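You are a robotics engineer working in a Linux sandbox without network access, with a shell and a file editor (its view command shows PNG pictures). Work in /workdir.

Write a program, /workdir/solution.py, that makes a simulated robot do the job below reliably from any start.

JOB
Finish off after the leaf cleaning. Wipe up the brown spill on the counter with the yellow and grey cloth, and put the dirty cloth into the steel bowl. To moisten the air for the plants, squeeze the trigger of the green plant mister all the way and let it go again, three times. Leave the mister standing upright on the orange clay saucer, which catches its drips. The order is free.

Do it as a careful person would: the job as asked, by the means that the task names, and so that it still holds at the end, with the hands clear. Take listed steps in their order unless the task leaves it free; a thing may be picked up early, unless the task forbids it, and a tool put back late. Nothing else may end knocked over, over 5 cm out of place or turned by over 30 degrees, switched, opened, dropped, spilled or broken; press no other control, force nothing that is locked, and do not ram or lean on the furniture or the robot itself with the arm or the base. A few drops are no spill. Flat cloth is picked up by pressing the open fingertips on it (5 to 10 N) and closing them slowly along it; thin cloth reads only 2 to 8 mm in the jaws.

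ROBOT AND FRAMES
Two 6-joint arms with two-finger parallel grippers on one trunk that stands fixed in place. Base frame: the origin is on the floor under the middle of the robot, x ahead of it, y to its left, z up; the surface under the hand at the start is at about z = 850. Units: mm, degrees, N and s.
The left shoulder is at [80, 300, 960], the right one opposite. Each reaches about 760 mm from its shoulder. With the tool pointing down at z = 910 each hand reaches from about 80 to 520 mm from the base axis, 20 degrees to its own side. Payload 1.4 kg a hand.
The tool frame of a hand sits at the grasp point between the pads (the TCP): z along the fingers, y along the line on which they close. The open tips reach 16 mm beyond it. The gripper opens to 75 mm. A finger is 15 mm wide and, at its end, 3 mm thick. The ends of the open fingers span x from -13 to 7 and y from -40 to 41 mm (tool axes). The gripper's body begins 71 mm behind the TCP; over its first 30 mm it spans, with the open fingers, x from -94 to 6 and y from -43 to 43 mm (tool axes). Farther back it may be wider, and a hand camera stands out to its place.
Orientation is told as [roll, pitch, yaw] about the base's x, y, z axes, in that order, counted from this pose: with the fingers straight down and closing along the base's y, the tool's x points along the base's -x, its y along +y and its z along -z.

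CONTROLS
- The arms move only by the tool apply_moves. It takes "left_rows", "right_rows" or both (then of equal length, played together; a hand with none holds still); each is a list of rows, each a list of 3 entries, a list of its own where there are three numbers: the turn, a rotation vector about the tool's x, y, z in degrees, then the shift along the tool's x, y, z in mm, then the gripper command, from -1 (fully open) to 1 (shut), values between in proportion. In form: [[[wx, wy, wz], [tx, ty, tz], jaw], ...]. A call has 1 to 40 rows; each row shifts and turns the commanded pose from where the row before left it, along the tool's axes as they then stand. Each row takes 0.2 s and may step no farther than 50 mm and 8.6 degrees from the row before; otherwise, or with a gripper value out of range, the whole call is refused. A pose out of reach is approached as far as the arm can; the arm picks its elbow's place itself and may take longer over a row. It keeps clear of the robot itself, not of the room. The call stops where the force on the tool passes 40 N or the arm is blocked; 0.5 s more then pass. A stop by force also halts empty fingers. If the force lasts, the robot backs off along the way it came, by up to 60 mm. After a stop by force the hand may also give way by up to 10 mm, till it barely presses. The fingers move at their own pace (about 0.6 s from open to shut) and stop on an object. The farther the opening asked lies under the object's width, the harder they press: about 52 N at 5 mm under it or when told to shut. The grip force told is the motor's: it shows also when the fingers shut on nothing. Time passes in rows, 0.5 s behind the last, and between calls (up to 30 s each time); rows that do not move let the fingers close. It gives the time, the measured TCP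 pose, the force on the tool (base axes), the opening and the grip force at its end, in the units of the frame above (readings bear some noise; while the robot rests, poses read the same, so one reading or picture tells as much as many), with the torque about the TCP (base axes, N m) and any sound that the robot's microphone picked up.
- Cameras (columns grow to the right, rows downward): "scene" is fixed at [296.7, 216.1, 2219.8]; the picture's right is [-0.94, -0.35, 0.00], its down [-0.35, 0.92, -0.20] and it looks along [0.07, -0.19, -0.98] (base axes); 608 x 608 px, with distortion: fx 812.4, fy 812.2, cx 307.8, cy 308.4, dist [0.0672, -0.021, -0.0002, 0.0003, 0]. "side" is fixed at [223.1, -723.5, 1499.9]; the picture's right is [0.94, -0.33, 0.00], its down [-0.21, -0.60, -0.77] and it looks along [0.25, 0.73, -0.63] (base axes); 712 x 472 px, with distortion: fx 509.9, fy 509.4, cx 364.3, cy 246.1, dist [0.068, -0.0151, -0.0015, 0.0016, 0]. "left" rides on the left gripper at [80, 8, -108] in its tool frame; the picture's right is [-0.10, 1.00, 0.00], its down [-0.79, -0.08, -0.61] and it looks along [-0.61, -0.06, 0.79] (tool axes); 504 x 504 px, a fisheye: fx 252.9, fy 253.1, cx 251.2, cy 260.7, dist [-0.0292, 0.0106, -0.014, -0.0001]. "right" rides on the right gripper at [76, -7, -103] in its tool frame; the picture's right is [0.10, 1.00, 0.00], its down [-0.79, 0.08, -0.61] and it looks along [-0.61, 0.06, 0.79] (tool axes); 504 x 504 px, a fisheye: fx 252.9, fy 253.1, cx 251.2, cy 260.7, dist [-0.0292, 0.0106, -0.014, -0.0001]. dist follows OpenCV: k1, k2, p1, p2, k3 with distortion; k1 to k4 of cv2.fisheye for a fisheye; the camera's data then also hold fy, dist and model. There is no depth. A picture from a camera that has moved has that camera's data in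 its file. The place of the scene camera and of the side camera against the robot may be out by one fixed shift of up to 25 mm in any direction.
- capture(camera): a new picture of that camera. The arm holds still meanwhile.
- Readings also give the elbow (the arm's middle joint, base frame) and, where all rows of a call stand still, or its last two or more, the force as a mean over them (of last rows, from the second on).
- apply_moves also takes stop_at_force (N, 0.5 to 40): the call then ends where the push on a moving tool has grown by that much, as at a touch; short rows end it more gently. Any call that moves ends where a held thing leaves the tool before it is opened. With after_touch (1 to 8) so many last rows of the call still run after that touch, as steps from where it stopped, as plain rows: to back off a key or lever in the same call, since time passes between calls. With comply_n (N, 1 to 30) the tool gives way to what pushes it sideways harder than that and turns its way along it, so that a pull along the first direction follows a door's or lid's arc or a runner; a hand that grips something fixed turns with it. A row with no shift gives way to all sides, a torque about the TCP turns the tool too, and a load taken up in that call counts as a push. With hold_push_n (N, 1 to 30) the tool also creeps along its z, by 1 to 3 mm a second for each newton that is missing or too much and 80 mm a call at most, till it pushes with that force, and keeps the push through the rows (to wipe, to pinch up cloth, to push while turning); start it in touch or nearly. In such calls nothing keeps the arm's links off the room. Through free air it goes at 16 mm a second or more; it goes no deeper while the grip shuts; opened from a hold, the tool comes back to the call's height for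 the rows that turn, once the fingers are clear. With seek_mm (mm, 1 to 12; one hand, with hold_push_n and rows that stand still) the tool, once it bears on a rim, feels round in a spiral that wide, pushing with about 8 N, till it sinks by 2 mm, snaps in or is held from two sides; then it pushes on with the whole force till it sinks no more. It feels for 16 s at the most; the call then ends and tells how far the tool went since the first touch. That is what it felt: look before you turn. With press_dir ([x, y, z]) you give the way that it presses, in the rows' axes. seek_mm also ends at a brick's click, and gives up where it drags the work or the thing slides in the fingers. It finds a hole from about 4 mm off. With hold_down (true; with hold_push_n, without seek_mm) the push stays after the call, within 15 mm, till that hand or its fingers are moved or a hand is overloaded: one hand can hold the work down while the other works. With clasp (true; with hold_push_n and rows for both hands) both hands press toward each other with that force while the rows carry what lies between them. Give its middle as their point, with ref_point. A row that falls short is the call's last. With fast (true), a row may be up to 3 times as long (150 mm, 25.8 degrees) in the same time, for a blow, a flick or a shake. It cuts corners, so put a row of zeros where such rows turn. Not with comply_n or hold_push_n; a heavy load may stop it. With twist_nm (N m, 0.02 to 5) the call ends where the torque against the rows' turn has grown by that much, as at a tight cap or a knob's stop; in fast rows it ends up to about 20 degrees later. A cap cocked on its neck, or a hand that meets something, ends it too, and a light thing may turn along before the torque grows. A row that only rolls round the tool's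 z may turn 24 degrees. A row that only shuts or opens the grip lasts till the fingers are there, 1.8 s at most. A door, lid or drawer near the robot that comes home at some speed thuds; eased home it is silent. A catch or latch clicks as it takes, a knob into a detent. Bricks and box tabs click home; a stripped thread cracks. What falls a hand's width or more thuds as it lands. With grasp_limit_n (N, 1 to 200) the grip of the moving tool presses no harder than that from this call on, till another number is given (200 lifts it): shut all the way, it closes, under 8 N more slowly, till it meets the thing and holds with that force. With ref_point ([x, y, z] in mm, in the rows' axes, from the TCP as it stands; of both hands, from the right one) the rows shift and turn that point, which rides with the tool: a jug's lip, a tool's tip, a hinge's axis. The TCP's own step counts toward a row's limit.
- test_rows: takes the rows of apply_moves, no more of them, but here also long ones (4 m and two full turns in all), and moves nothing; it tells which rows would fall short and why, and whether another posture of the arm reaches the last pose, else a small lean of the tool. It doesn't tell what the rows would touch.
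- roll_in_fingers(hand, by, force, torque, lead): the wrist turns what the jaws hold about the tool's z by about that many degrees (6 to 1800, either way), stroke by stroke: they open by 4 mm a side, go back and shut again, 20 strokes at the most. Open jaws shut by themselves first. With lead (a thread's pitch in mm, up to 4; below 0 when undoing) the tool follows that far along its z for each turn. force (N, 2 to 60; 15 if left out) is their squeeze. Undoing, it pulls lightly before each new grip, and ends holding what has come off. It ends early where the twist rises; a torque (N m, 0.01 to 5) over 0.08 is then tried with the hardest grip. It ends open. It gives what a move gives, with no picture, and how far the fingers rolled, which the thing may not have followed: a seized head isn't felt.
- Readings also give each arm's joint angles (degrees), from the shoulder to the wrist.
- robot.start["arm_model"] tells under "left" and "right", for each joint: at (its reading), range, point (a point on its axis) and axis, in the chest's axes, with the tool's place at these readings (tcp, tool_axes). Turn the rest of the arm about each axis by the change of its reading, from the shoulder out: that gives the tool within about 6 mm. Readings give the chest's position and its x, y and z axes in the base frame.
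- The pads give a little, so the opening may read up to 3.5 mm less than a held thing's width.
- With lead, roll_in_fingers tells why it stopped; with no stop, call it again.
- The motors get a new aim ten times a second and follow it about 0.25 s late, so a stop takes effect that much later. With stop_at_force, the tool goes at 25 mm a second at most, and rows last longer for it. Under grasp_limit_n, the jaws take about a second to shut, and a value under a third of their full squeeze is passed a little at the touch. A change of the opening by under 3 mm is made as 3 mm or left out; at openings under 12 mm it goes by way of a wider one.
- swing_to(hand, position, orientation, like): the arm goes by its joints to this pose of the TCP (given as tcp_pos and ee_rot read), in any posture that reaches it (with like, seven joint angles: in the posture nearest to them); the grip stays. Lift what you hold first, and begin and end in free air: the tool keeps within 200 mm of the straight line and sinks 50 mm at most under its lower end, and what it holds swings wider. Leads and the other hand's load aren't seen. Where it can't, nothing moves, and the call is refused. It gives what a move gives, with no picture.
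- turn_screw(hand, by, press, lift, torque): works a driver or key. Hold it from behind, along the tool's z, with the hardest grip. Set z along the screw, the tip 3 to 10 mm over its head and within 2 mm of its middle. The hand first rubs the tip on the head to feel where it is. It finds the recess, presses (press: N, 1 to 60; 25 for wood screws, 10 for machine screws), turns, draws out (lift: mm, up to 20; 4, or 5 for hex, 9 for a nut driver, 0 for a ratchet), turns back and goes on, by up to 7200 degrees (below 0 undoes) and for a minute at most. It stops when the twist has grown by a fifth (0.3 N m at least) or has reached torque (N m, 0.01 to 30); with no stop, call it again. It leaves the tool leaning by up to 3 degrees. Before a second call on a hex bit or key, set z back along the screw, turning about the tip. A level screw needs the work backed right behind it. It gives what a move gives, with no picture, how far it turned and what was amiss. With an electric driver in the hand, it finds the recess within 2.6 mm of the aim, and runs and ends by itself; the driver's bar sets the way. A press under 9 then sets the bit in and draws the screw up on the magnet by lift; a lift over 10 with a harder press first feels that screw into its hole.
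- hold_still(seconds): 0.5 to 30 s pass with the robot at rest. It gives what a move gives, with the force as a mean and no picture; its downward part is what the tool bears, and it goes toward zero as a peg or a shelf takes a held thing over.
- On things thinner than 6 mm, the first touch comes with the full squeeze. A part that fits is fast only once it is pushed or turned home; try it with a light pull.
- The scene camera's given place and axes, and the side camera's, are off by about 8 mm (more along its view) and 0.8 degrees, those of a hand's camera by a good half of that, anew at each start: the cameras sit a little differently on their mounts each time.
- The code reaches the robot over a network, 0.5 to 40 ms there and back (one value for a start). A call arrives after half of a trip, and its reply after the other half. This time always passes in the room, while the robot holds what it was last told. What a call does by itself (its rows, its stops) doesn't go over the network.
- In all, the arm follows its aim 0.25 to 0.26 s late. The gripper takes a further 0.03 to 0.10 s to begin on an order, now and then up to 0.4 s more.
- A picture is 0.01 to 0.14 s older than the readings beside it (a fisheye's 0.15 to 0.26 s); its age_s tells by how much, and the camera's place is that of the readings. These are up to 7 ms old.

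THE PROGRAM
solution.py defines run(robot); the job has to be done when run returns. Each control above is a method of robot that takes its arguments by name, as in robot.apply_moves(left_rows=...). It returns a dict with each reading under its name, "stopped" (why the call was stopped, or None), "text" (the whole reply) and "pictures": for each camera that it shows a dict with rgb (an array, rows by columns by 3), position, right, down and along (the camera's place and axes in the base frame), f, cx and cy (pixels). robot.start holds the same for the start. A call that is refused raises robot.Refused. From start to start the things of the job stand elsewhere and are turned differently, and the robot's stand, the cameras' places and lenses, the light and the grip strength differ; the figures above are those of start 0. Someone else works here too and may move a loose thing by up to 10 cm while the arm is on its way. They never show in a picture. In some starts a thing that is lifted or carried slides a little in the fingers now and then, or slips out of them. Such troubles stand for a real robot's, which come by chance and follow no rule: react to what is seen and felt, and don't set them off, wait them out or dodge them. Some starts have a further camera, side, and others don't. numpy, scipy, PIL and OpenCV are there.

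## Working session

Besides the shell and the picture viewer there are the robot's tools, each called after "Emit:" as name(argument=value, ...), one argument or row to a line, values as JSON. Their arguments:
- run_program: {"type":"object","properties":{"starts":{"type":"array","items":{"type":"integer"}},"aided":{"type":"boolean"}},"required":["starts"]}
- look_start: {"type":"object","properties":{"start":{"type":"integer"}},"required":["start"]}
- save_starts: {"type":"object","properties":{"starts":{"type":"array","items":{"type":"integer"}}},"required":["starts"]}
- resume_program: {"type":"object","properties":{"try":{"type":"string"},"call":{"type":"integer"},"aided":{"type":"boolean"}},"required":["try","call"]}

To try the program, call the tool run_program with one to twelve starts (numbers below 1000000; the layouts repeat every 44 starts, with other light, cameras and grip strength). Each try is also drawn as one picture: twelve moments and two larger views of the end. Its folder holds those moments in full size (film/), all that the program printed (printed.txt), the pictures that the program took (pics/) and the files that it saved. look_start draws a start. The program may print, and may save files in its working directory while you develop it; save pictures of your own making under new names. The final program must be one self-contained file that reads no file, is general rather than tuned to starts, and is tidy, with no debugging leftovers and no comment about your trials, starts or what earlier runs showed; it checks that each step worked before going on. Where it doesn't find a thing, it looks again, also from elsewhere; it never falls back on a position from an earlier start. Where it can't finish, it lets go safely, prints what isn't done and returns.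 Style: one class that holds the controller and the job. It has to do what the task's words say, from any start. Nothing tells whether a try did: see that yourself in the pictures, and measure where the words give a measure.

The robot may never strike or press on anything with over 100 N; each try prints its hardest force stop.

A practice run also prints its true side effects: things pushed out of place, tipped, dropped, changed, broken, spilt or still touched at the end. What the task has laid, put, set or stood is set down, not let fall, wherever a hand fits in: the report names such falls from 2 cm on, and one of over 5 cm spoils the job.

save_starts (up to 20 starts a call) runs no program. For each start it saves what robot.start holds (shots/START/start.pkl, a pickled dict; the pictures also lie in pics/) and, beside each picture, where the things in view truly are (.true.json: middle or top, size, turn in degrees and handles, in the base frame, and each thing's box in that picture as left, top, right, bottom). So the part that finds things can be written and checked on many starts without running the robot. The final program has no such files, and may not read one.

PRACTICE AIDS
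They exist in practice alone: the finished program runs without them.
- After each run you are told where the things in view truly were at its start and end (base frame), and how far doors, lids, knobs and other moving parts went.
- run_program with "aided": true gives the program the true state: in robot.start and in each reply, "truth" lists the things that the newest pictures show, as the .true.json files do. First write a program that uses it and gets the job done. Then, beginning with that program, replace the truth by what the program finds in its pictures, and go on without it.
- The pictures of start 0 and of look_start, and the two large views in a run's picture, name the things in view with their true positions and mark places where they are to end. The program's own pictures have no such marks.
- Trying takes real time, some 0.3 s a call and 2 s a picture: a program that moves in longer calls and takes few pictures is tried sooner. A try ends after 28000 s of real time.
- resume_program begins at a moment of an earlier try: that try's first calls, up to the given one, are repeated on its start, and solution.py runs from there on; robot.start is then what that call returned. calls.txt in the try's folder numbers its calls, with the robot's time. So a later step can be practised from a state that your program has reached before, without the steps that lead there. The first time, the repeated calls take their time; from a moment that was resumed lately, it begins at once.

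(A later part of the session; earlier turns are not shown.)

View /workdir/dev/m.png

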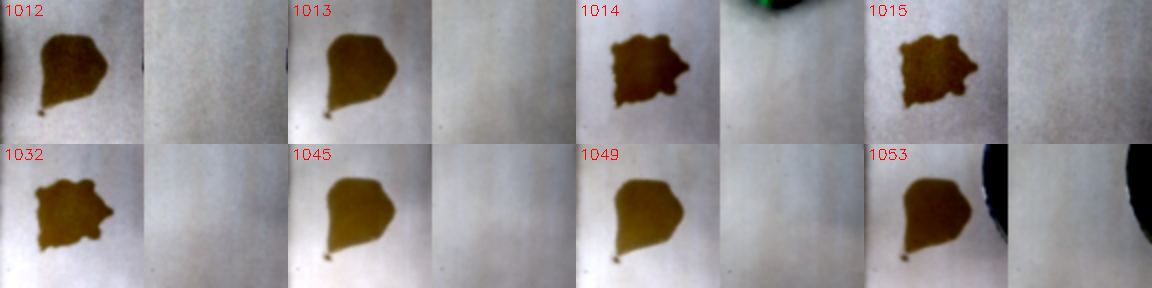

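Emit:
run_program(
  starts=[1017,1018,1019,1020,1021,1022,1023,1024],
  aided=true,
)

```text
start 1017: the program ran to its end; ended at 211 s after 162 calls; force stops 0; side effects: none; picture: runs/049_start1017/film.png
truly, at the start (base frame, mm): microfibre cloth middle [457.0, 140.0, 856.0], its own corners [[582.0, 62.0, 853.0], [598.0, 129.0, 858.0], [346.0, 79.0, 859.0], [323.0, 67.0, 854.0]], 57% lying open; steel mixing bowl middle [419.0, -259.0, 912.0], turned -177.0 degrees; trigger of the mister middle [660.0, 29.0, 1030.0], turned to -0.0 degrees (shut 0.0, open 20.0); plant mister middle [660.0, -10.0, 931.0], turned -90.0 degrees; plant saucer middle [725.0, -223.0, 864.0], turned -51.0 degrees; mid-height leaf at the front of the middle plant middle [543.0, 401.0, 1011.0], turned to 0.0 degrees (shut 0.0, open 55.0); low leaf at the front right of the left plant middle [380.0, 559.0, 952.0], turned to 0.5 degrees (shut 0.0, open 55.0); dark leaf of the left plant middle [501.0, 513.0, 1040.0], turned to 0.8 degrees (shut 0.0, open 55.0); wilted leaf middle [608.0, 370.0, 975.0], turned -90.0 degrees; mid-height leaf at the front right of the left pla middle [439.0, 581.0, 1027.0], turned to 0.0 degrees (shut 0.0, open 55.0); high leaf at the front of the middle plant middle [569.0, 471.0, 1029.0], turned to 0.1 degrees (shut 0.0, open 55.0); stalk of the mid-height leaf at the front of the m middle [595.0, 429.0, 1003.0], turned to 0.1 degrees (shut 0.0, open -45.0); second largest low leaf at the front of the middle middle [578.0, 463.0, 982.0], turned to -0.0 degrees (shut 0.0, open 55.0); mid-height leaf at the front right of the middle p middle [624.0, 360.0, 1004.0], turned to 0.3 degrees (shut 0.0, open 55.0); stalk of the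 largest low leaf at the front of the  middle [602.0, 438.0, 979.0], turned to 0.0 degrees (shut 0.0, open -45.0); long leaf of the back plant middle [630.0, 230.0, 1054.0], turned to 0.4 degrees (shut 0.0, open 55.0)
truly, at the end (base frame, mm): microfibre cloth middle [398.0, -262.0, 888.0], its own corners [[390.0, -306.0, 857.0], [401.0, -265.0, 856.0], [346.0, -244.0, 878.0], [384.0, -237.0, 857.0]], 17% lying open; steel mixing bowl middle [419.0, -259.0, 912.0], turned -177.0 degrees; trigger of the mister middle [725.0, -184.0, 1038.0], turned to -0.0 degrees (shut 0.0, open 20.0); plant mister middle [719.0, -223.0, 939.0], turned -99.0 degrees; plant saucer middle [725.0, -223.0, 864.0], turned -51.0 degrees; low leaf at the front right of the left plant middle [380.0, 559.0, 952.0], turned to 0.5 degrees (shut 0.0, open 55.0); dark leaf of the left plant middle [501.0, 513.0, 1040.0], turned to 0.8 degrees (shut 0.0, open 55.0); mid-height leaf at the front of the middle plant middle [543.0, 401.0, 1011.0], turned to 0.0 degrees (shut 0.0, open 55.0); smaller high leaf at the front of the left plant middle [386.0, 633.0, 1077.0], turned to 0.1 degrees (shut 0.0, open 55.0); high leaf at the front of the middle plant middle [569.0, 471.0, 1029.0], turned to 0.1 degrees (shut 0.0, open 55.0); wilted leaf middle [608.0, 370.0, 975.0], turned -90.0 degrees; larger high leaf at the front of the left plant middle [472.0, 638.0, 1076.0], turned to 0.3 degrees (shut 0.0, open 55.0); mid-height leaf at the front right of the middle p middle [624.0, 360.0, 1004.0], turned to 0.3 degrees (shut 0.0, open 55.0); high leaf at the front left of the middle plant middle [622.0, 460.0, 1027.0], turned to 0.0 degrees (shut 0.0, open 55.0); high leaf at the front right of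 the middle plant middle [635.0, 405.0, 1031.0], turned to 0.0 degrees (shut 0.0, open 55.0); long leaf of the back plant middle [630.0, 230.0, 1054.0], turned to 0.4 degrees (shut 0.0, open 55.0)
truly, parts that move: trigger of the mister turns from 0 (shut) to 20 (open) degrees: -0 at the start, -0 to 20 on the way, -0 at the end; mid-height leaf at the front of the middle plant turns from 0 (shut) to 55 (open) degrees: 0 at the start, 0 to 0 on the way, 0 at the end; low leaf at the front right of the left plant turns from 0 (shut) to 55 (open) degrees: 0.5 at the start, 0.5 to 0.5 on the way, 0.5 at the end; dark leaf of the left plant turns from 0 (shut) to 55 (open) degrees: 0.8 at the start, 0.8 to 0.8 on the way, 0.8 at the end; mid-height leaf at the front right of the left pla turns from 0 (shut) to 55 (open) degrees: 0 at the start, 0 to 0 on the way, 0 at the end; high leaf at the front of the middle plant turns from 0 (shut) to 55 (open) degrees: 0.1 at the start, 0.1 to 0.1 on the way, 0.1 at the end; stalk of the mid-height leaf at the front of the m turns from 0 (shut) to -45 (open) degrees: 0.1 at the start, 0.1 to 0.1 on the way, 0.1 at the end; second largest low leaf at the front of the middle turns from 0 (shut) to 55 (open) degrees: -0 at the start, -0 to -0 on the way, -0 at the end
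calls 162 t 210.6 cpu 21 clicks 3 stops [] reach [] heard []

start 1018: the program ran to its end; ended at 226 s after 156 calls; force stops 0; side effects: none; picture: runs/049_start1018/film.png
truly, at the start (base frame, mm): microfibre cloth middle [457.0, 140.0, 856.0], its own corners [[582.0, 62.0, 853.0], [598.0, 129.0, 858.0], [346.0, 79.0, 859.0], [323.0, 67.0, 854.0]], 57% lying open; steel mixing bowl middle [443.0, -239.0, 912.0], turned -93.0 degrees; trigger of the mister middle [660.0, 29.0, 1030.0], turned to -0.0 degrees (shut 0.0, open 20.0); plant mister middle [660.0, -10.0, 931.0], turned -90.0 degrees; plant saucer middle [785.0, -216.0, 864.0], turned 122.0 degrees; mid-height leaf at the front of the middle plant middle [543.0, 401.0, 1011.0], turned to 0.0 degrees (shut 0.0, open 55.0); low leaf at the front right of the left plant middle [380.0, 559.0, 952.0], turned to 0.5 degrees (shut 0.0, open 55.0); dark leaf of the left plant middle [501.0, 513.0, 1040.0], turned to 0.8 degrees (shut 0.0, open 55.0); largest low leaf at the front of the middle plant middle [560.0, 436.0, 988.0], turned to 0.0 degrees (shut 0.0, open 55.0); wilted leaf middle [608.0, 370.0, 975.0], turned -90.0 degrees; mid-height leaf at the front right of the left pla middle [439.0, 581.0, 1027.0], turned to 0.0 degrees (shut 0.0, open 55.0); high leaf at the front of the middle plant middle [569.0, 471.0, 1029.0], turned to 0.1 degrees (shut 0.0, open 55.0); stalk of the mid-height leaf at the front of the m middle [595.0, 429.0, 1003.0], turned to 0.1 degrees (shut 0.0, open -45.0); second largest low leaf at the front of the middle middle [578.0, 463.0, 982.0], turned to -0.0 degrees (shut 0.0, open 55.0); mid-height leaf at the front right of the middle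 p middle [624.0, 360.0, 1004.0], turned to 0.3 degrees (shut 0.0, open 55.0); long leaf of the back plant middle [630.0, 230.0, 1054.0], turned to 0.4 degrees (shut 0.0, open 55.0)
truly, at the end (base frame, mm): microfibre cloth middle [428.0, -244.0, 885.0], its own corners [[404.0, -298.0, 875.0], [428.0, -277.0, 859.0], [366.0, -193.0, 909.0], [382.0, -186.0, 886.0]], 19% lying open; steel mixing bowl middle [443.0, -239.0, 912.0], turned -93.0 degrees; trigger of the mister middle [780.0, -175.0, 1038.0], turned to -0.0 degrees (shut 0.0, open 20.0); plant mister middle [781.0, -214.0, 939.0], turned -88.0 degrees; plant saucer middle [785.0, -216.0, 864.0], turned 123.0 degrees; low leaf at the front right of the left plant middle [380.0, 559.0, 952.0], turned to 0.5 degrees (shut 0.0, open 55.0); dark leaf of the left plant middle [501.0, 513.0, 1040.0], turned to 0.8 degrees (shut 0.0, open 55.0); mid-height leaf at the front of the middle plant middle [543.0, 401.0, 1011.0], turned to 0.0 degrees (shut 0.0, open 55.0); mid-height leaf at the front right of the left pla middle [439.0, 581.0, 1027.0], turned to 0.0 degrees (shut 0.0, open 55.0); smaller high leaf at the front of the left plant middle [386.0, 633.0, 1077.0], turned to 0.1 degrees (shut 0.0, open 55.0); high leaf at the front of the middle plant middle [569.0, 471.0, 1029.0], turned to 0.1 degrees (shut 0.0, open 55.0); second largest low leaf at the front of the middle middle [578.0, 463.0, 982.0], turned to -0.0 degrees (shut 0.0, open 55.0); wilted leaf middle [608.0, 370.0, 975.0], turned -90.0 degrees; stalk of the mid-height leaf at the front of the m middle [595.0, 429.0, 1003.0], turned to 0.1 degrees (shut 0.0, open -45.0); larger high leaf at the front of the left plant middle [472.0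, 638.0, 1076.0], turned to 0.3 degrees (shut 0.0, open 55.0); stalk of the largest low leaf at the front of the  middle [602.0, 438.0, 979.0], turned to 0.0 degrees (shut 0.0, open -45.0)
truly, parts that move: trigger of the mister turns from 0 (shut) to 20 (open) degrees: -0 at the start, -0 to 20 on the way, -0 at the end; mid-height leaf at the front of the middle plant turns from 0 (shut) to 55 (open) degrees: 0 at the start, 0 to 0 on the way, 0 at the end; low leaf at the front right of the left plant turns from 0 (shut) to 55 (open) degrees: 0.5 at the start, 0.5 to 0.5 on the way, 0.5 at the end; dark leaf of the left plant turns from 0 (shut) to 55 (open) degrees: 0.8 at the start, 0.8 to 0.8 on the way, 0.8 at the end; largest low leaf at the front of the middle plant turns from 0 (shut) to 55 (open) degrees: 0 at the start, 0 to 0 on the way, 0 at the end; mid-height leaf at the front right of the left pla turns from 0 (shut) to 55 (open) degrees: 0 at the start, 0 to 0 on the way, 0 at the end; high leaf at the front of the middle plant turns from 0 (shut) to 55 (open) degrees: 0.1 at the start, 0.1 to 0.1 on the way, 0.1 at the end; stalk of the mid-height leaf at the front of the m turns from 0 (shut) to -45 (open) degrees: 0.1 at the start, 0.1 to 0.1 on the way, 0.1 at the end
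calls 156 t 225.7 cpu 23 clicks 3 stops [] reach [] heard []

start 1019: the program ran to its end; ended at 204 s after 157 calls; force stops 0; side effects: none; picture: runs/049_start1019/film.png
truly, at the start (base frame, mm): microfibre cloth middle [457.0, 190.0, 856.0], its own corners [[582.0, 112.0, 853.0], [598.0, 179.0, 858.0], [346.0, 129.0, 859.0], [323.0, 117.0, 854.0]], 57% lying open; steel mixing bowl middle [417.0, -207.0, 912.0], turned 84.0 degrees; trigger of the mister middle [660.0, 79.0, 1030.0], turned to -0.0 degrees (shut 0.0, open 20.0); plant mister middle [660.0, 40.0, 931.0], turned -90.0 degrees; plant saucer middle [741.0, -194.0, 864.0], turned 81.0 degrees; mid-height leaf at the front of the middle plant middle [543.0, 451.0, 1011.0], turned to 0.0 degrees (shut 0.0, open 55.0); wilted leaf middle [608.0, 420.0, 975.0], turned -90.0 degrees; largest low leaf at the front of the middle plant middle [560.0, 486.0, 988.0], turned to 0.0 degrees (shut 0.0, open 55.0); mid-height leaf at the front right of the middle p middle [624.0, 410.0, 1004.0], turned to 0.3 degrees (shut 0.0, open 55.0); long leaf of the back plant middle [630.0, 280.0, 1054.0], turned to 0.4 degrees (shut 0.0, open 55.0); stalk of the mid-height leaf at the front of the m middle [595.0, 479.0, 1003.0], turned to 0.1 degrees (shut 0.0, open -45.0); stalk of the largest low leaf at the front of the  middle [602.0, 488.0, 979.0], turned to 0.0 degrees (shut 0.0, open -45.0); second largest low leaf at the front of the middle middle [578.0, 513.0, 982.0], turned to -0.0 degrees (shut 0.0, open 55.0); smallest low leaf at the front of the middle plant middle [621.0, 470.0, 984.0], turned to 0.0 degrees (shut 0.0, open 55.0); stalk of the mid-height leaf at the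 front right of middle [635.0, 451.0, 989.0], turned to 0.0 degrees (shut 0.0, open -45.0); stalk of the smallest low leaf at the front of the middle [631.0, 478.0, 973.0], turned to -0.0 degrees (shut 0.0, open 45.0)
truly, at the end (base frame, mm): microfibre cloth middle [407.0, -205.0, 883.0], its own corners [[376.0, -182.0, 858.0], [393.0, -253.0, 856.0], [356.0, -204.0, 883.0], [345.0, -194.0, 876.0]], 17% lying open; steel mixing bowl middle [417.0, -207.0, 912.0], turned 84.0 degrees; trigger of the mister middle [732.0, -161.0, 1038.0], turned to -0.0 degrees (shut 0.0, open 20.0); plant mister middle [742.0, -198.0, 939.0], turned -75.0 degrees; plant saucer middle [741.0, -194.0, 864.0], turned 81.0 degrees; mid-height leaf at the front of the middle plant middle [543.0, 451.0, 1011.0], turned to 0.0 degrees (shut 0.0, open 55.0); wilted leaf middle [608.0, 420.0, 975.0], turned -90.0 degrees; mid-height leaf at the front right of the middle p middle [624.0, 410.0, 1004.0], turned to 0.3 degrees (shut 0.0, open 55.0); long leaf of the back plant middle [630.0, 280.0, 1054.0], turned to 0.4 degrees (shut 0.0, open 55.0); high leaf at the front right of the middle plant middle [635.0, 455.0, 1031.0], turned to 0.0 degrees (shut 0.0, open 55.0); larger mid-height leaf at the front left of the ba middle [672.0, 370.0, 1028.0], turned to 0.1 degrees (shut 0.0, open 55.0); larger high leaf at the front left of the back pla middle [707.0, 383.0, 1074.0], turned to 0.0 degrees (shut 0.0, open 55.0); silver dragon alocasia in the purple pot middle [655.0, 485.0, 912.0], turned -90.0 degrees; stalk of the long leaf of the back plant middle [722.0, 287.0, 1033.0], turned to 0.1 degrees (shut 0.0, open -45.0); low leaf at the back of the middle plant middle [712.0, 470.0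, 994.0], turned to 0.0 degrees (shut 0.0, open 55.0); stalk of the larger mid-height leaf at the front l middle [739.0, 321.0, 1000.0], turned to 0.3 degrees (shut 0.0, open -45.0)
truly, parts that move: trigger of the mister turns from 0 (shut) to 20 (open) degrees: -0 at the start, -0 to 20 on the way, -0 at the end; mid-height leaf at the front of the middle plant turns from 0 (shut) to 55 (open) degrees: 0 at the start, 0 to 0 on the way, 0 at the end; largest low leaf at the front of the middle plant turns from 0 (shut) to 55 (open) degrees: 0 at the start, 0 to 0 on the way, 0 at the end; mid-height leaf at the front right of the middle p turns from 0 (shut) to 55 (open) degrees: 0.3 at the start, 0.3 to 0.3 on the way, 0.3 at the end; long leaf of the back plant turns from 0 (shut) to 55 (open) degrees: 0.4 at the start, 0.4 to 0.4 on the way, 0.4 at the end; stalk of the mid-height leaf at the front of the m turns from 0 (shut) to -45 (open) degrees: 0.1 at the start, 0.1 to 0.1 on the way, 0.1 at the end; stalk of the largest low leaf at the front of the  turns from 0 (shut) to -45 (open) degrees: 0 at the start, 0 to 0 on the way, 0 at the end; second largest low leaf at the front of the middle turns from 0 (shut) to 55 (open) degrees: -0 at the start, -0 to -0 on the way, -0 at the end
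calls 157 t 204.0 cpu 19 clicks 3 stops [] reach [] heard []

start 1020: the program ran to its end; ended at 269 s after 189 calls; force stops 0; side effects: none; picture: runs/049_start1020/film.png
truly, at the start (base frame, mm): microfibre cloth middle [457.0, 190.0, 856.0], its own corners [[582.0, 112.0, 853.0], [598.0, 179.0, 858.0], [346.0, 129.0, 859.0], [323.0, 117.0, 854.0]], 57% lying open; steel mixing bowl middle [412.0, -197.0, 912.0], turned 179.0 degrees; trigger of the mister middle [660.0, 79.0, 1030.0], turned to -0.0 degrees (shut 0.0, open 20.0); plant mister middle [660.0, 40.0, 931.0], turned -90.0 degrees; plant saucer middle [732.0, -234.0, 864.0], turned 68.0 degrees; mid-height leaf at the front of the middle plant middle [543.0, 451.0, 1011.0], turned to 0.0 degrees (shut 0.0, open 55.0); wilted leaf middle [608.0, 420.0, 975.0], turned -90.0 degrees; largest low leaf at the front of the middle plant middle [560.0, 486.0, 988.0], turned to 0.0 degrees (shut 0.0, open 55.0); mid-height leaf at the front right of the middle p middle [624.0, 410.0, 1004.0], turned to 0.3 degrees (shut 0.0, open 55.0); long leaf of the back plant middle [630.0, 280.0, 1054.0], turned to 0.4 degrees (shut 0.0, open 55.0); stalk of the mid-height leaf at the front of the m middle [595.0, 479.0, 1003.0], turned to 0.1 degrees (shut 0.0, open -45.0); stalk of the largest low leaf at the front of the  middle [602.0, 488.0, 979.0], turned to 0.0 degrees (shut 0.0, open -45.0); second largest low leaf at the front of the middle middle [578.0, 513.0, 982.0], turned to -0.0 degrees (shut 0.0, open 55.0); smallest low leaf at the front of the middle plant middle [621.0, 470.0, 984.0], turned to 0.0 degrees (shut 0.0, open 55.0); stalk of the mid-height leaf at the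 front right of middle [635.0, 451.0, 989.0], turned to 0.0 degrees (shut 0.0, open -45.0); stalk of the smallest low leaf at the front of the middle [631.0, 478.0, 973.0], turned to -0.0 degrees (shut 0.0, open 45.0)
truly, at the end (base frame, mm): microfibre cloth middle [398.0, -192.0, 884.0], its own corners [[367.0, -193.0, 857.0], [384.0, -262.0, 875.0], [342.0, -173.0, 878.0], [373.0, -171.0, 857.0]], 18% lying open; steel mixing bowl middle [412.0, -197.0, 912.0], turned 179.0 degrees; trigger of the mister middle [717.0, -192.0, 1038.0], turned to -0.0 degrees (shut 0.0, open 20.0); plant mister middle [720.0, -231.0, 939.0], turned -86.0 degrees; plant saucer middle [732.0, -234.0, 864.0], turned 69.0 degrees; mid-height leaf at the front of the middle plant middle [543.0, 451.0, 1011.0], turned to 0.0 degrees (shut 0.0, open 55.0); dark leaf of the left plant middle [501.0, 563.0, 1040.0], turned to 0.8 degrees (shut 0.0, open 55.0); low leaf at the front right of the left plant middle [380.0, 609.0, 952.0], turned to 0.5 degrees (shut 0.0, open 55.0); largest low leaf at the front of the middle plant middle [560.0, 486.0, 988.0], turned to 0.0 degrees (shut 0.0, open 55.0); mid-height leaf at the front right of the left pla middle [439.0, 631.0, 1027.0], turned to 0.0 degrees (shut 0.0, open 55.0); wilted leaf middle [608.0, 420.0, 975.0], turned -90.0 degrees; high leaf at the front of the middle plant middle [569.0, 521.0, 1029.0], turned to 0.1 degrees (shut 0.0, open 55.0); stalk of the mid-height leaf at the front of the m middle [595.0, 479.0, 1003.0], turned to 0.1 degrees (shut 0.0, open -45.0); second largest low leaf at the front of the middle middle [578.0, 513.0, 982.0], turned to -0.0 degrees (shut 0.0, open 55.0); mid-height leaf at the front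 right of the middle p middle [624.0, 410.0, 1004.0], turned to 0.3 degrees (shut 0.0, open 55.0); smaller high leaf at the front of the left plant middle [386.0, 683.0, 1077.0], turned to 0.1 degrees (shut 0.0, open 55.0)
truly, parts that move: trigger of the mister turns from 0 (shut) to 20 (open) degrees: -0 at the start, -0 to 20 on the way, -0 at the end; mid-height leaf at the front of the middle plant turns from 0 (shut) to 55 (open) degrees: 0 at the start, 0 to 0 on the way, 0 at the end; largest low leaf at the front of the middle plant turns from 0 (shut) to 55 (open) degrees: 0 at the start, 0 to 0 on the way, 0 at the end; mid-height leaf at the front right of the middle p turns from 0 (shut) to 55 (open) degrees: 0.3 at the start, 0.3 to 0.3 on the way, 0.3 at the end; long leaf of the back plant turns from 0 (shut) to 55 (open) degrees: 0.4 at the start, 0.4 to 0.4 on the way, 0.4 at the end; stalk of the mid-height leaf at the front of the m turns from 0 (shut) to -45 (open) degrees: 0.1 at the start, 0.1 to 0.1 on the way, 0.1 at the end; stalk of the largest low leaf at the front of the  turns from 0 (shut) to -45 (open) degrees: 0 at the start, 0 to 0 on the way, 0 at the end; second largest low leaf at the front of the middle turns from 0 (shut) to 55 (open) degrees: -0 at the start, -0 to -0 on the way, -0 at the end
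calls 189 t 268.8 cpu 25 clicks 3 stops [] reach [] heard []

start 1021: the program ran to its end; ended at 200 s after 152 calls; force stops 0; side effects: none; picture: runs/049_start1021/film.png
truly, at the start (base frame, mm): microfibre cloth middle [457.0, 190.0, 856.0], its own corners [[582.0, 112.0, 853.0], [598.0, 179.0, 858.0], [346.0, 129.0, 859.0], [323.0, 117.0, 854.0]], 57% lying open; steel mixing bowl middle [452.0, -197.0, 912.0], turned 82.0 degrees; trigger of the mister middle [660.0, 79.0, 1030.0], turned to -0.0 degrees (shut 0.0, open 20.0); plant mister middle [660.0, 40.0, 931.0], turned -90.0 degrees; plant saucer middle [804.0, -106.0, 864.0], turned 9.0 degrees; mid-height leaf at the front of the middle plant middle [543.0, 451.0, 1011.0], turned to 0.0 degrees (shut 0.0, open 55.0); wilted leaf middle [608.0, 420.0, 975.0], turned -90.0 degrees; largest low leaf at the front of the middle plant middle [560.0, 486.0, 988.0], turned to 0.0 degrees (shut 0.0, open 55.0); mid-height leaf at the front right of the middle p middle [624.0, 410.0, 1004.0], turned to 0.3 degrees (shut 0.0, open 55.0); long leaf of the back plant middle [630.0, 280.0, 1054.0], turned to 0.4 degrees (shut 0.0, open 55.0); stalk of the mid-height leaf at the front of the m middle [595.0, 479.0, 1003.0], turned to 0.1 degrees (shut 0.0, open -45.0); stalk of the largest low leaf at the front of the  middle [602.0, 488.0, 979.0], turned to 0.0 degrees (shut 0.0, open -45.0); second largest low leaf at the front of the middle middle [578.0, 513.0, 982.0], turned to -0.0 degrees (shut 0.0, open 55.0); smallest low leaf at the front of the middle plant middle [621.0, 470.0, 984.0], turned to 0.0 degrees (shut 0.0, open 55.0); stalk of the mid-height leaf at the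 front right of middle [635.0, 451.0, 989.0], turned to 0.0 degrees (shut 0.0, open -45.0); stalk of the smallest low leaf at the front of the middle [631.0, 478.0, 973.0], turned to -0.0 degrees (shut 0.0, open 45.0)
truly, at the end (base frame, mm): microfibre cloth middle [437.0, -198.0, 886.0], its own corners [[415.0, -228.0, 857.0], [408.0, -217.0, 862.0], [360.0, -178.0, 908.0], [386.0, -201.0, 869.0]], 19% lying open; steel mixing bowl middle [452.0, -197.0, 912.0], turned 82.0 degrees; trigger of the mister middle [782.0, -73.0, 1038.0], turned to -0.0 degrees (shut 0.0, open 20.0); plant mister middle [789.0, -111.0, 939.0], turned -81.0 degrees; plant saucer middle [804.0, -106.0, 864.0], turned 9.0 degrees; mid-height leaf at the front of the middle plant middle [543.0, 451.0, 1011.0], turned to 0.0 degrees (shut 0.0, open 55.0); dark leaf of the left plant middle [501.0, 563.0, 1040.0], turned to 0.8 degrees (shut 0.0, open 55.0); wilted leaf middle [608.0, 420.0, 975.0], turned -90.0 degrees; high leaf at the front of the middle plant middle [569.0, 521.0, 1029.0], turned to 0.1 degrees (shut 0.0, open 55.0); mid-height leaf at the front right of the middle p middle [624.0, 410.0, 1004.0], turned to 0.3 degrees (shut 0.0, open 55.0); smaller high leaf at the front of the left plant middle [386.0, 683.0, 1077.0], turned to 0.1 degrees (shut 0.0, open 55.0); long leaf of the back plant middle [630.0, 280.0, 1054.0], turned to 0.4 degrees (shut 0.0, open 55.0); high leaf at the front right of the middle plant middle [635.0, 455.0, 1031.0], turned to 0.0 degrees (shut 0.0, open 55.0); high leaf at the front left of the middle plant middle [622.0, 510.0, 1027.0], turned to 0.0 degrees (shut 0.0, open 55.0); larger mid-height leaf at the front left of the ba middle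 [672.0, 370.0, 1028.0], turned to 0.1 degrees (shut 0.0, open 55.0); mid-height leaf at the front left of the middle pl middle [620.0, 570.0, 1013.0], turned to 0.0 degrees (shut 0.0, open 55.0)
truly, parts that move: trigger of the mister turns from 0 (shut) to 20 (open) degrees: -0 at the start, -0 to 20 on the way, -0 at the end; mid-height leaf at the front of the middle plant turns from 0 (shut) to 55 (open) degrees: 0 at the start, 0 to 0 on the way, 0 at the end; largest low leaf at the front of the middle plant turns from 0 (shut) to 55 (open) degrees: 0 at the start, 0 to 0 on the way, 0 at the end; mid-height leaf at the front right of the middle p turns from 0 (shut) to 55 (open) degrees: 0.3 at the start, 0.3 to 0.3 on the way, 0.3 at the end; long leaf of the back plant turns from 0 (shut) to 55 (open) degrees: 0.4 at the start, 0.4 to 0.4 on the way, 0.4 at the end; stalk of the mid-height leaf at the front of the m turns from 0 (shut) to -45 (open) degrees: 0.1 at the start, 0.1 to 0.1 on the way, 0.1 at the end; stalk of the largest low leaf at the front of the  turns from 0 (shut) to -45 (open) degrees: 0 at the start, 0 to 0 on the way, 0 at the end; second largest low leaf at the front of the middle turns from 0 (shut) to 55 (open) degrees: -0 at the start, -0 to -0 on the way, -0 at the end
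calls 152 t 200.1 cpu 21 clicks 3 stops [] reach [] heard []

start 1022: the program ran to its end; ended at 208 s after 152 calls; force stops 0; side effects: none; picture: runs/049_start1022/film.png
truly, at the start (base frame, mm): microfibre cloth middle [457.0, 140.0, 856.0], its own corners [[582.0, 62.0, 853.0], [598.0, 129.0, 858.0], [346.0, 79.0, 859.0], [323.0, 67.0, 854.0]], 57% lying open; steel mixing bowl middle [465.0, -271.0, 912.0], turned 93.0 degrees; trigger of the mister middle [660.0, 29.0, 1030.0], turned to -0.0 degrees (shut 0.0, open 20.0); plant mister middle [660.0, -10.0, 931.0], turned -90.0 degrees; plant saucer middle [793.0, -214.0, 864.0], turned 162.0 degrees; mid-height leaf at the front of the middle plant middle [543.0, 401.0, 1011.0], turned to 0.0 degrees (shut 0.0, open 55.0); low leaf at the front right of the left plant middle [380.0, 559.0, 952.0], turned to 0.5 degrees (shut 0.0, open 55.0); dark leaf of the left plant middle [501.0, 513.0, 1040.0], turned to 0.8 degrees (shut 0.0, open 55.0); largest low leaf at the front of the middle plant middle [560.0, 436.0, 988.0], turned to 0.0 degrees (shut 0.0, open 55.0); wilted leaf middle [608.0, 370.0, 975.0], turned -90.0 degrees; mid-height leaf at the front right of the left pla middle [439.0, 581.0, 1027.0], turned to 0.0 degrees (shut 0.0, open 55.0); high leaf at the front of the middle plant middle [569.0, 471.0, 1029.0], turned to 0.1 degrees (shut 0.0, open 55.0); stalk of the mid-height leaf at the front of the m middle [595.0, 429.0, 1003.0], turned to 0.1 degrees (shut 0.0, open -45.0); second largest low leaf at the front of the middle middle [578.0, 463.0, 982.0], turned to -0.0 degrees (shut 0.0, open 55.0); mid-height leaf at the front right of the middle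 p middle [624.0, 360.0, 1004.0], turned to 0.3 degrees (shut 0.0, open 55.0); stalk of the largest low leaf at the front of the  middle [602.0, 438.0, 979.0], turned to 0.0 degrees (shut 0.0, open -45.0)
truly, at the end (base frame, mm): microfibre cloth middle [450.0, -271.0, 887.0], its own corners [[407.0, -270.0, 861.0], [451.0, -312.0, 857.0], [398.0, -234.0, 891.0], [408.0, -232.0, 873.0]], 18% lying open; steel mixing bowl middle [465.0, -271.0, 912.0], turned 93.0 degrees; trigger of the mister middle [783.0, -173.0, 1038.0], turned to -0.0 degrees (shut 0.0, open 20.0); plant mister middle [786.0, -212.0, 939.0], turned -85.0 degrees; plant saucer middle [793.0, -214.0, 864.0], turned 162.0 degrees; dark leaf of the left plant middle [501.0, 513.0, 1040.0], turned to 0.8 degrees (shut 0.0, open 55.0); low leaf at the front right of the left plant middle [380.0, 559.0, 952.0], turned to 0.5 degrees (shut 0.0, open 55.0); mid-height leaf at the front of the middle plant middle [543.0, 401.0, 1011.0], turned to 0.0 degrees (shut 0.0, open 55.0); mid-height leaf at the front right of the left pla middle [439.0, 581.0, 1027.0], turned to 0.0 degrees (shut 0.0, open 55.0); smaller high leaf at the front of the left plant middle [386.0, 633.0, 1077.0], turned to 0.1 degrees (shut 0.0, open 55.0); high leaf at the front of the middle plant middle [569.0, 471.0, 1029.0], turned to 0.1 degrees (shut 0.0, open 55.0); second largest low leaf at the front of the middle middle [578.0, 463.0, 982.0], turned to -0.0 degrees (shut 0.0, open 55.0); wilted leaf middle [608.0, 370.0, 975.0], turned -90.0 degrees; stalk of the mid-height leaf at the front of the m middle [595.0, 429.0, 1003.0], turned to 0.1 degrees (shut 0.0, open -45.0); stalk of the low leaf at the front right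 of the le middle [472.0, 614.0, 985.0], turned to 0.2 degrees (shut 0.0, open -45.0); larger high leaf at the front of the left plant middle [472.0, 638.0, 1076.0], turned to 0.3 degrees (shut 0.0, open 55.0)
truly, parts that move: trigger of the mister turns from 0 (shut) to 20 (open) degrees: -0 at the start, -0 to 20 on the way, -0 at the end; mid-height leaf at the front of the middle plant turns from 0 (shut) to 55 (open) degrees: 0 at the start, 0 to 0 on the way, 0 at the end; low leaf at the front right of the left plant turns from 0 (shut) to 55 (open) degrees: 0.5 at the start, 0.5 to 0.5 on the way, 0.5 at the end; dark leaf of the left plant turns from 0 (shut) to 55 (open) degrees: 0.8 at the start, 0.8 to 0.8 on the way, 0.8 at the end; largest low leaf at the front of the middle plant turns from 0 (shut) to 55 (open) degrees: 0 at the start, 0 to 0 on the way, 0 at the end; mid-height leaf at the front right of the left pla turns from 0 (shut) to 55 (open) degrees: 0 at the start, 0 to 0 on the way, 0 at the end; high leaf at the front of the middle plant turns from 0 (shut) to 55 (open) degrees: 0.1 at the start, 0.1 to 0.1 on the way, 0.1 at the end; stalk of the mid-height leaf at the front of the m turns from 0 (shut) to -45 (open) degrees: 0.1 at the start, 0.1 to 0.1 on the way, 0.1 at the end
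calls 152 t 207.3 cpu 22 clicks 3 stops [] reach [] heard []

start 1023: the program ran to its end; ended at 214 s after 159 calls; force stops 0; side effects: none; picture: runs/049_start1023/film.png
truly, at the start (base frame, mm): microfibre cloth middle [457.0, 90.0, 856.0], its own corners [[582.0, 12.0, 853.0], [598.0, 79.0, 858.0], [346.0, 29.0, 859.0], [323.0, 17.0, 854.0]], 57% lying open; steel mixing bowl middle [464.0, -286.0, 912.0], turned 88.0 degrees; trigger of the mister middle [660.0, -21.0, 1030.0], turned to -0.0 degrees (shut 0.0, open 20.0); plant mister middle [660.0, -60.0, 931.0], turned -90.0 degrees; plant saucer middle [811.0, -171.0, 864.0], turned 88.0 degrees; low leaf at the front right of the left plant middle [380.0, 509.0, 952.0], turned to 0.5 degrees (shut 0.0, open 55.0); mid-height leaf at the front of the middle plant middle [543.0, 351.0, 1011.0], turned to 0.0 degrees (shut 0.0, open 55.0); dark leaf of the left plant middle [501.0, 463.0, 1040.0], turned to 0.8 degrees (shut 0.0, open 55.0); mid-height leaf at the front right of the left pla middle [439.0, 531.0, 1027.0], turned to 0.0 degrees (shut 0.0, open 55.0); largest low leaf at the front of the middle plant middle [560.0, 386.0, 988.0], turned to 0.0 degrees (shut 0.0, open 55.0); high leaf at the front of the middle plant middle [569.0, 421.0, 1029.0], turned to 0.1 degrees (shut 0.0, open 55.0); wilted leaf middle [608.0, 320.0, 975.0], turned -90.0 degrees; smaller high leaf at the front of the left plant middle [386.0, 583.0, 1077.0], turned to 0.1 degrees (shut 0.0, open 55.0); second largest low leaf at the front of the middle middle [578.0, 413.0, 982.0], turned to -0.0 degrees (shut 0.0, open 55.0); stalk of the mid-height leaf at the front of the m middle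 [595.0, 379.0, 1003.0], turned to 0.1 degrees (shut 0.0, open -45.0); stalk of the largest low leaf at the front of the  middle [602.0, 388.0, 979.0], turned to 0.0 degrees (shut 0.0, open -45.0)
truly, at the end (base frame, mm): microfibre cloth middle [445.0, -285.0, 884.0], its own corners [[440.0, -338.0, 860.0], [421.0, -308.0, 861.0], [414.0, -230.0, 879.0], [418.0, -252.0, 862.0]], 18% lying open; steel mixing bowl middle [464.0, -286.0, 912.0], turned 88.0 degrees; trigger of the mister middle [798.0, -130.0, 1038.0], turned to -0.0 degrees (shut 0.0, open 20.0); plant mister middle [799.0, -170.0, 939.0], turned -87.0 degrees; plant saucer middle [811.0, -171.0, 864.0], turned 88.0 degrees; dark leaf of the left plant middle [501.0, 463.0, 1040.0], turned to 0.8 degrees (shut 0.0, open 55.0); mid-height leaf at the front of the middle plant middle [543.0, 351.0, 1011.0], turned to 0.0 degrees (shut 0.0, open 55.0); high leaf at the front of the middle plant middle [569.0, 421.0, 1029.0], turned to 0.1 degrees (shut 0.0, open 55.0); second largest low leaf at the front of the middle middle [578.0, 413.0, 982.0], turned to -0.0 degrees (shut 0.0, open 55.0); stalk of the mid-height leaf at the front of the m middle [595.0, 379.0, 1003.0], turned to 0.1 degrees (shut 0.0, open -45.0); wilted leaf middle [608.0, 320.0, 975.0], turned -90.0 degrees; stalk of the high leaf at the front of the middle  middle [609.0, 404.0, 1004.0], turned to 0.0 degrees (shut 0.0, open -45.0); stalk of the largest low leaf at the front of the  middle [602.0, 388.0, 979.0], turned to 0.0 degrees (shut 0.0, open -45.0); high leaf at the front left of the middle plant middle [622.0, 410.0, 1027.0], turned to 0.0 degrees (shut 0.0, open 55.0); stalk of the second largest low leaf at the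 front  middle [611.0, 401.0, 977.0], turned to -0.0 degrees (shut 0.0, open -45.0); smallest low leaf at the front of the middle plant middle [621.0, 370.0, 984.0], turned to 0.0 degrees (shut 0.0, open 55.0)
truly, parts that move: trigger of the mister turns from 0 (shut) to 20 (open) degrees: -0 at the start, -0 to 20 on the way, -0 at the end; low leaf at the front right of the left plant turns from 0 (shut) to 55 (open) degrees: 0.5 at the start, 0.5 to 0.5 on the way, 0.5 at the end; mid-height leaf at the front of the middle plant turns from 0 (shut) to 55 (open) degrees: 0 at the start, 0 to 0 on the way, 0 at the end; dark leaf of the left plant turns from 0 (shut) to 55 (open) degrees: 0.8 at the start, 0.8 to 0.8 on the way, 0.8 at the end; mid-height leaf at the front right of the left pla turns from 0 (shut) to 55 (open) degrees: 0 at the start, 0 to 0 on the way, 0 at the end; largest low leaf at the front of the middle plant turns from 0 (shut) to 55 (open) degrees: 0 at the start, 0 to 0 on the way, 0 at the end; high leaf at the front of the middle plant turns from 0 (shut) to 55 (open) degrees: 0.1 at the start, 0.1 to 0.1 on the way, 0.1 at the end; smaller high leaf at the front of the left plant turns from 0 (shut) to 55 (open) degrees: 0.1 at the start, 0.1 to 0.1 on the way, 0.1 at the end
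calls 159 t 213.4 cpu 20 clicks 3 stops [] reach [] heard []

start 1024: the program ran to its end; ended at 215 s after 163 calls; force stops 0; side effects: none; picture: runs/049_start1024/film.png
truly, at the start (base frame, mm): microfibre cloth middle [457.0, 90.0, 856.0], its own corners [[582.0, 12.0, 853.0], [598.0, 79.0, 858.0], [346.0, 29.0, 859.0], [323.0, 17.0, 854.0]], 57% lying open; steel mixing bowl middle [450.0, -320.0, 912.0], turned -90.0 degrees; trigger of the mister middle [660.0, -21.0, 1030.0], turned to -0.0 degrees (shut 0.0, open 20.0); plant mister middle [660.0, -60.0, 931.0], turned -90.0 degrees; plant saucer middle [812.0, -182.0, 864.0], turned 7.0 degrees; low leaf at the front right of the left plant middle [380.0, 509.0, 952.0], turned to 0.5 degrees (shut 0.0, open 55.0); mid-height leaf at the front of the middle plant middle [543.0, 351.0, 1011.0], turned to 0.0 degrees (shut 0.0, open 55.0); dark leaf of the left plant middle [501.0, 463.0, 1040.0], turned to 0.8 degrees (shut 0.0, open 55.0); mid-height leaf at the front right of the left pla middle [439.0, 531.0, 1027.0], turned to 0.0 degrees (shut 0.0, open 55.0); high leaf at the front of the middle plant middle [569.0, 421.0, 1029.0], turned to 0.1 degrees (shut 0.0, open 55.0); wilted leaf middle [608.0, 320.0, 975.0], turned -90.0 degrees; smaller high leaf at the front of the left plant middle [386.0, 583.0, 1077.0], turned to 0.1 degrees (shut 0.0, open 55.0); second largest low leaf at the front of the middle middle [578.0, 413.0, 982.0], turned to -0.0 degrees (shut 0.0, open 55.0); stalk of the mid-height leaf at the front of the m middle [595.0, 379.0, 1003.0], turned to 0.1 degrees (shut 0.0, open -45.0); stalk of the largest low leaf at the front of the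  middle [602.0, 388.0, 979.0], turned to 0.0 degrees (shut 0.0, open -45.0); stalk of the low leaf at the front right of the le middle [472.0, 564.0, 985.0], turned to 0.2 degrees (shut 0.0, open -45.0)
truly, at the end (base frame, mm): microfibre cloth middle [438.0, -311.0, 884.0], its own corners [[411.0, -314.0, 856.0], [420.0, -314.0, 858.0], [389.0, -274.0, 886.0], [384.0, -275.0, 884.0]], 19% lying open; steel mixing bowl middle [450.0, -320.0, 912.0], turned -90.0 degrees; trigger of the mister middle [803.0, -144.0, 1038.0], turned to -0.0 degrees (shut 0.0, open 20.0); plant mister middle [802.0, -183.0, 939.0], turned -92.0 degrees; plant saucer middle [812.0, -182.0, 864.0], turned 7.0 degrees; mid-height leaf at the front of the middle plant middle [543.0, 351.0, 1011.0], turned to 0.0 degrees (shut 0.0, open 55.0); high leaf at the front of the middle plant middle [569.0, 421.0, 1029.0], turned to 0.1 degrees (shut 0.0, open 55.0); stalk of the mid-height leaf at the front of the m middle [595.0, 379.0, 1003.0], turned to 0.1 degrees (shut 0.0, open -45.0); wilted leaf middle [608.0, 320.0, 975.0], turned -90.0 degrees; high leaf at the front left of the middle plant middle [622.0, 410.0, 1027.0], turned to 0.0 degrees (shut 0.0, open 55.0); smallest low leaf at the front of the middle plant middle [621.0, 370.0, 984.0], turned to 0.0 degrees (shut 0.0, open 55.0); mid-height leaf at the front right of the middle p middle [624.0, 310.0, 1004.0], turned to 0.3 degrees (shut 0.0, open 55.0); high leaf at the front right of the middle plant middle [635.0, 355.0, 1031.0], turned to 0.0 degrees (shut 0.0, open 55.0); long leaf of the back plant middle [630.0, 180.0, 1054.0], turned to 0.4 degrees (shut 0.0, open 55.0); larger mid-height leaf at the front left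 of the ba middle [672.0, 270.0, 1028.0], turned to 0.1 degrees (shut 0.0, open 55.0); silver dragon alocasia in the purple pot middle [655.0, 385.0, 912.0], turned -90.0 degrees
truly, parts that move: trigger of the mister turns from 0 (shut) to 20 (open) degrees: -0 at the start, -0 to 20 on the way, -0 at the end; low leaf at the front right of the left plant turns from 0 (shut) to 55 (open) degrees: 0.5 at the start, 0.5 to 0.5 on the way, 0.5 at the end; mid-height leaf at the front of the middle plant turns from 0 (shut) to 55 (open) degrees: 0 at the start, 0 to 0 on the way, 0 at the end; dark leaf of the left plant turns from 0 (shut) to 55 (open) degrees: 0.8 at the start, 0.8 to 0.8 on the way, 0.8 at the end; mid-height leaf at the front right of the left pla turns from 0 (shut) to 55 (open) degrees: 0 at the start, 0 to 0 on the way, 0 at the end; high leaf at the front of the middle plant turns from 0 (shut) to 55 (open) degrees: 0.1 at the start, 0.1 to 0.1 on the way, 0.1 at the end; smaller high leaf at the front of the left plant turns from 0 (shut) to 55 (open) degrees: 0.1 at the start, 0.1 to 0.1 on the way, 0.1 at the end; second largest low leaf at the front of the middle turns from 0 (shut) to 55 (open) degrees: -0 at the start, -0 to -0 on the way, -0 at the end
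calls 163 t 214.1 cpu 23 clicks 3 stops [(87, 'stopped in row 12 (right hand)')] reach [] heard []
```

```bash
cd /workdir && ls && python dev/near.py 49 49 2>&1 | tail -30
```

```text
__pycache__
dev
pics
runs
shots
solution.py
src
start0
049 1020 L8 pinch_c=3 spill_l=4
049 1022 L10 open-tilt4#35
```

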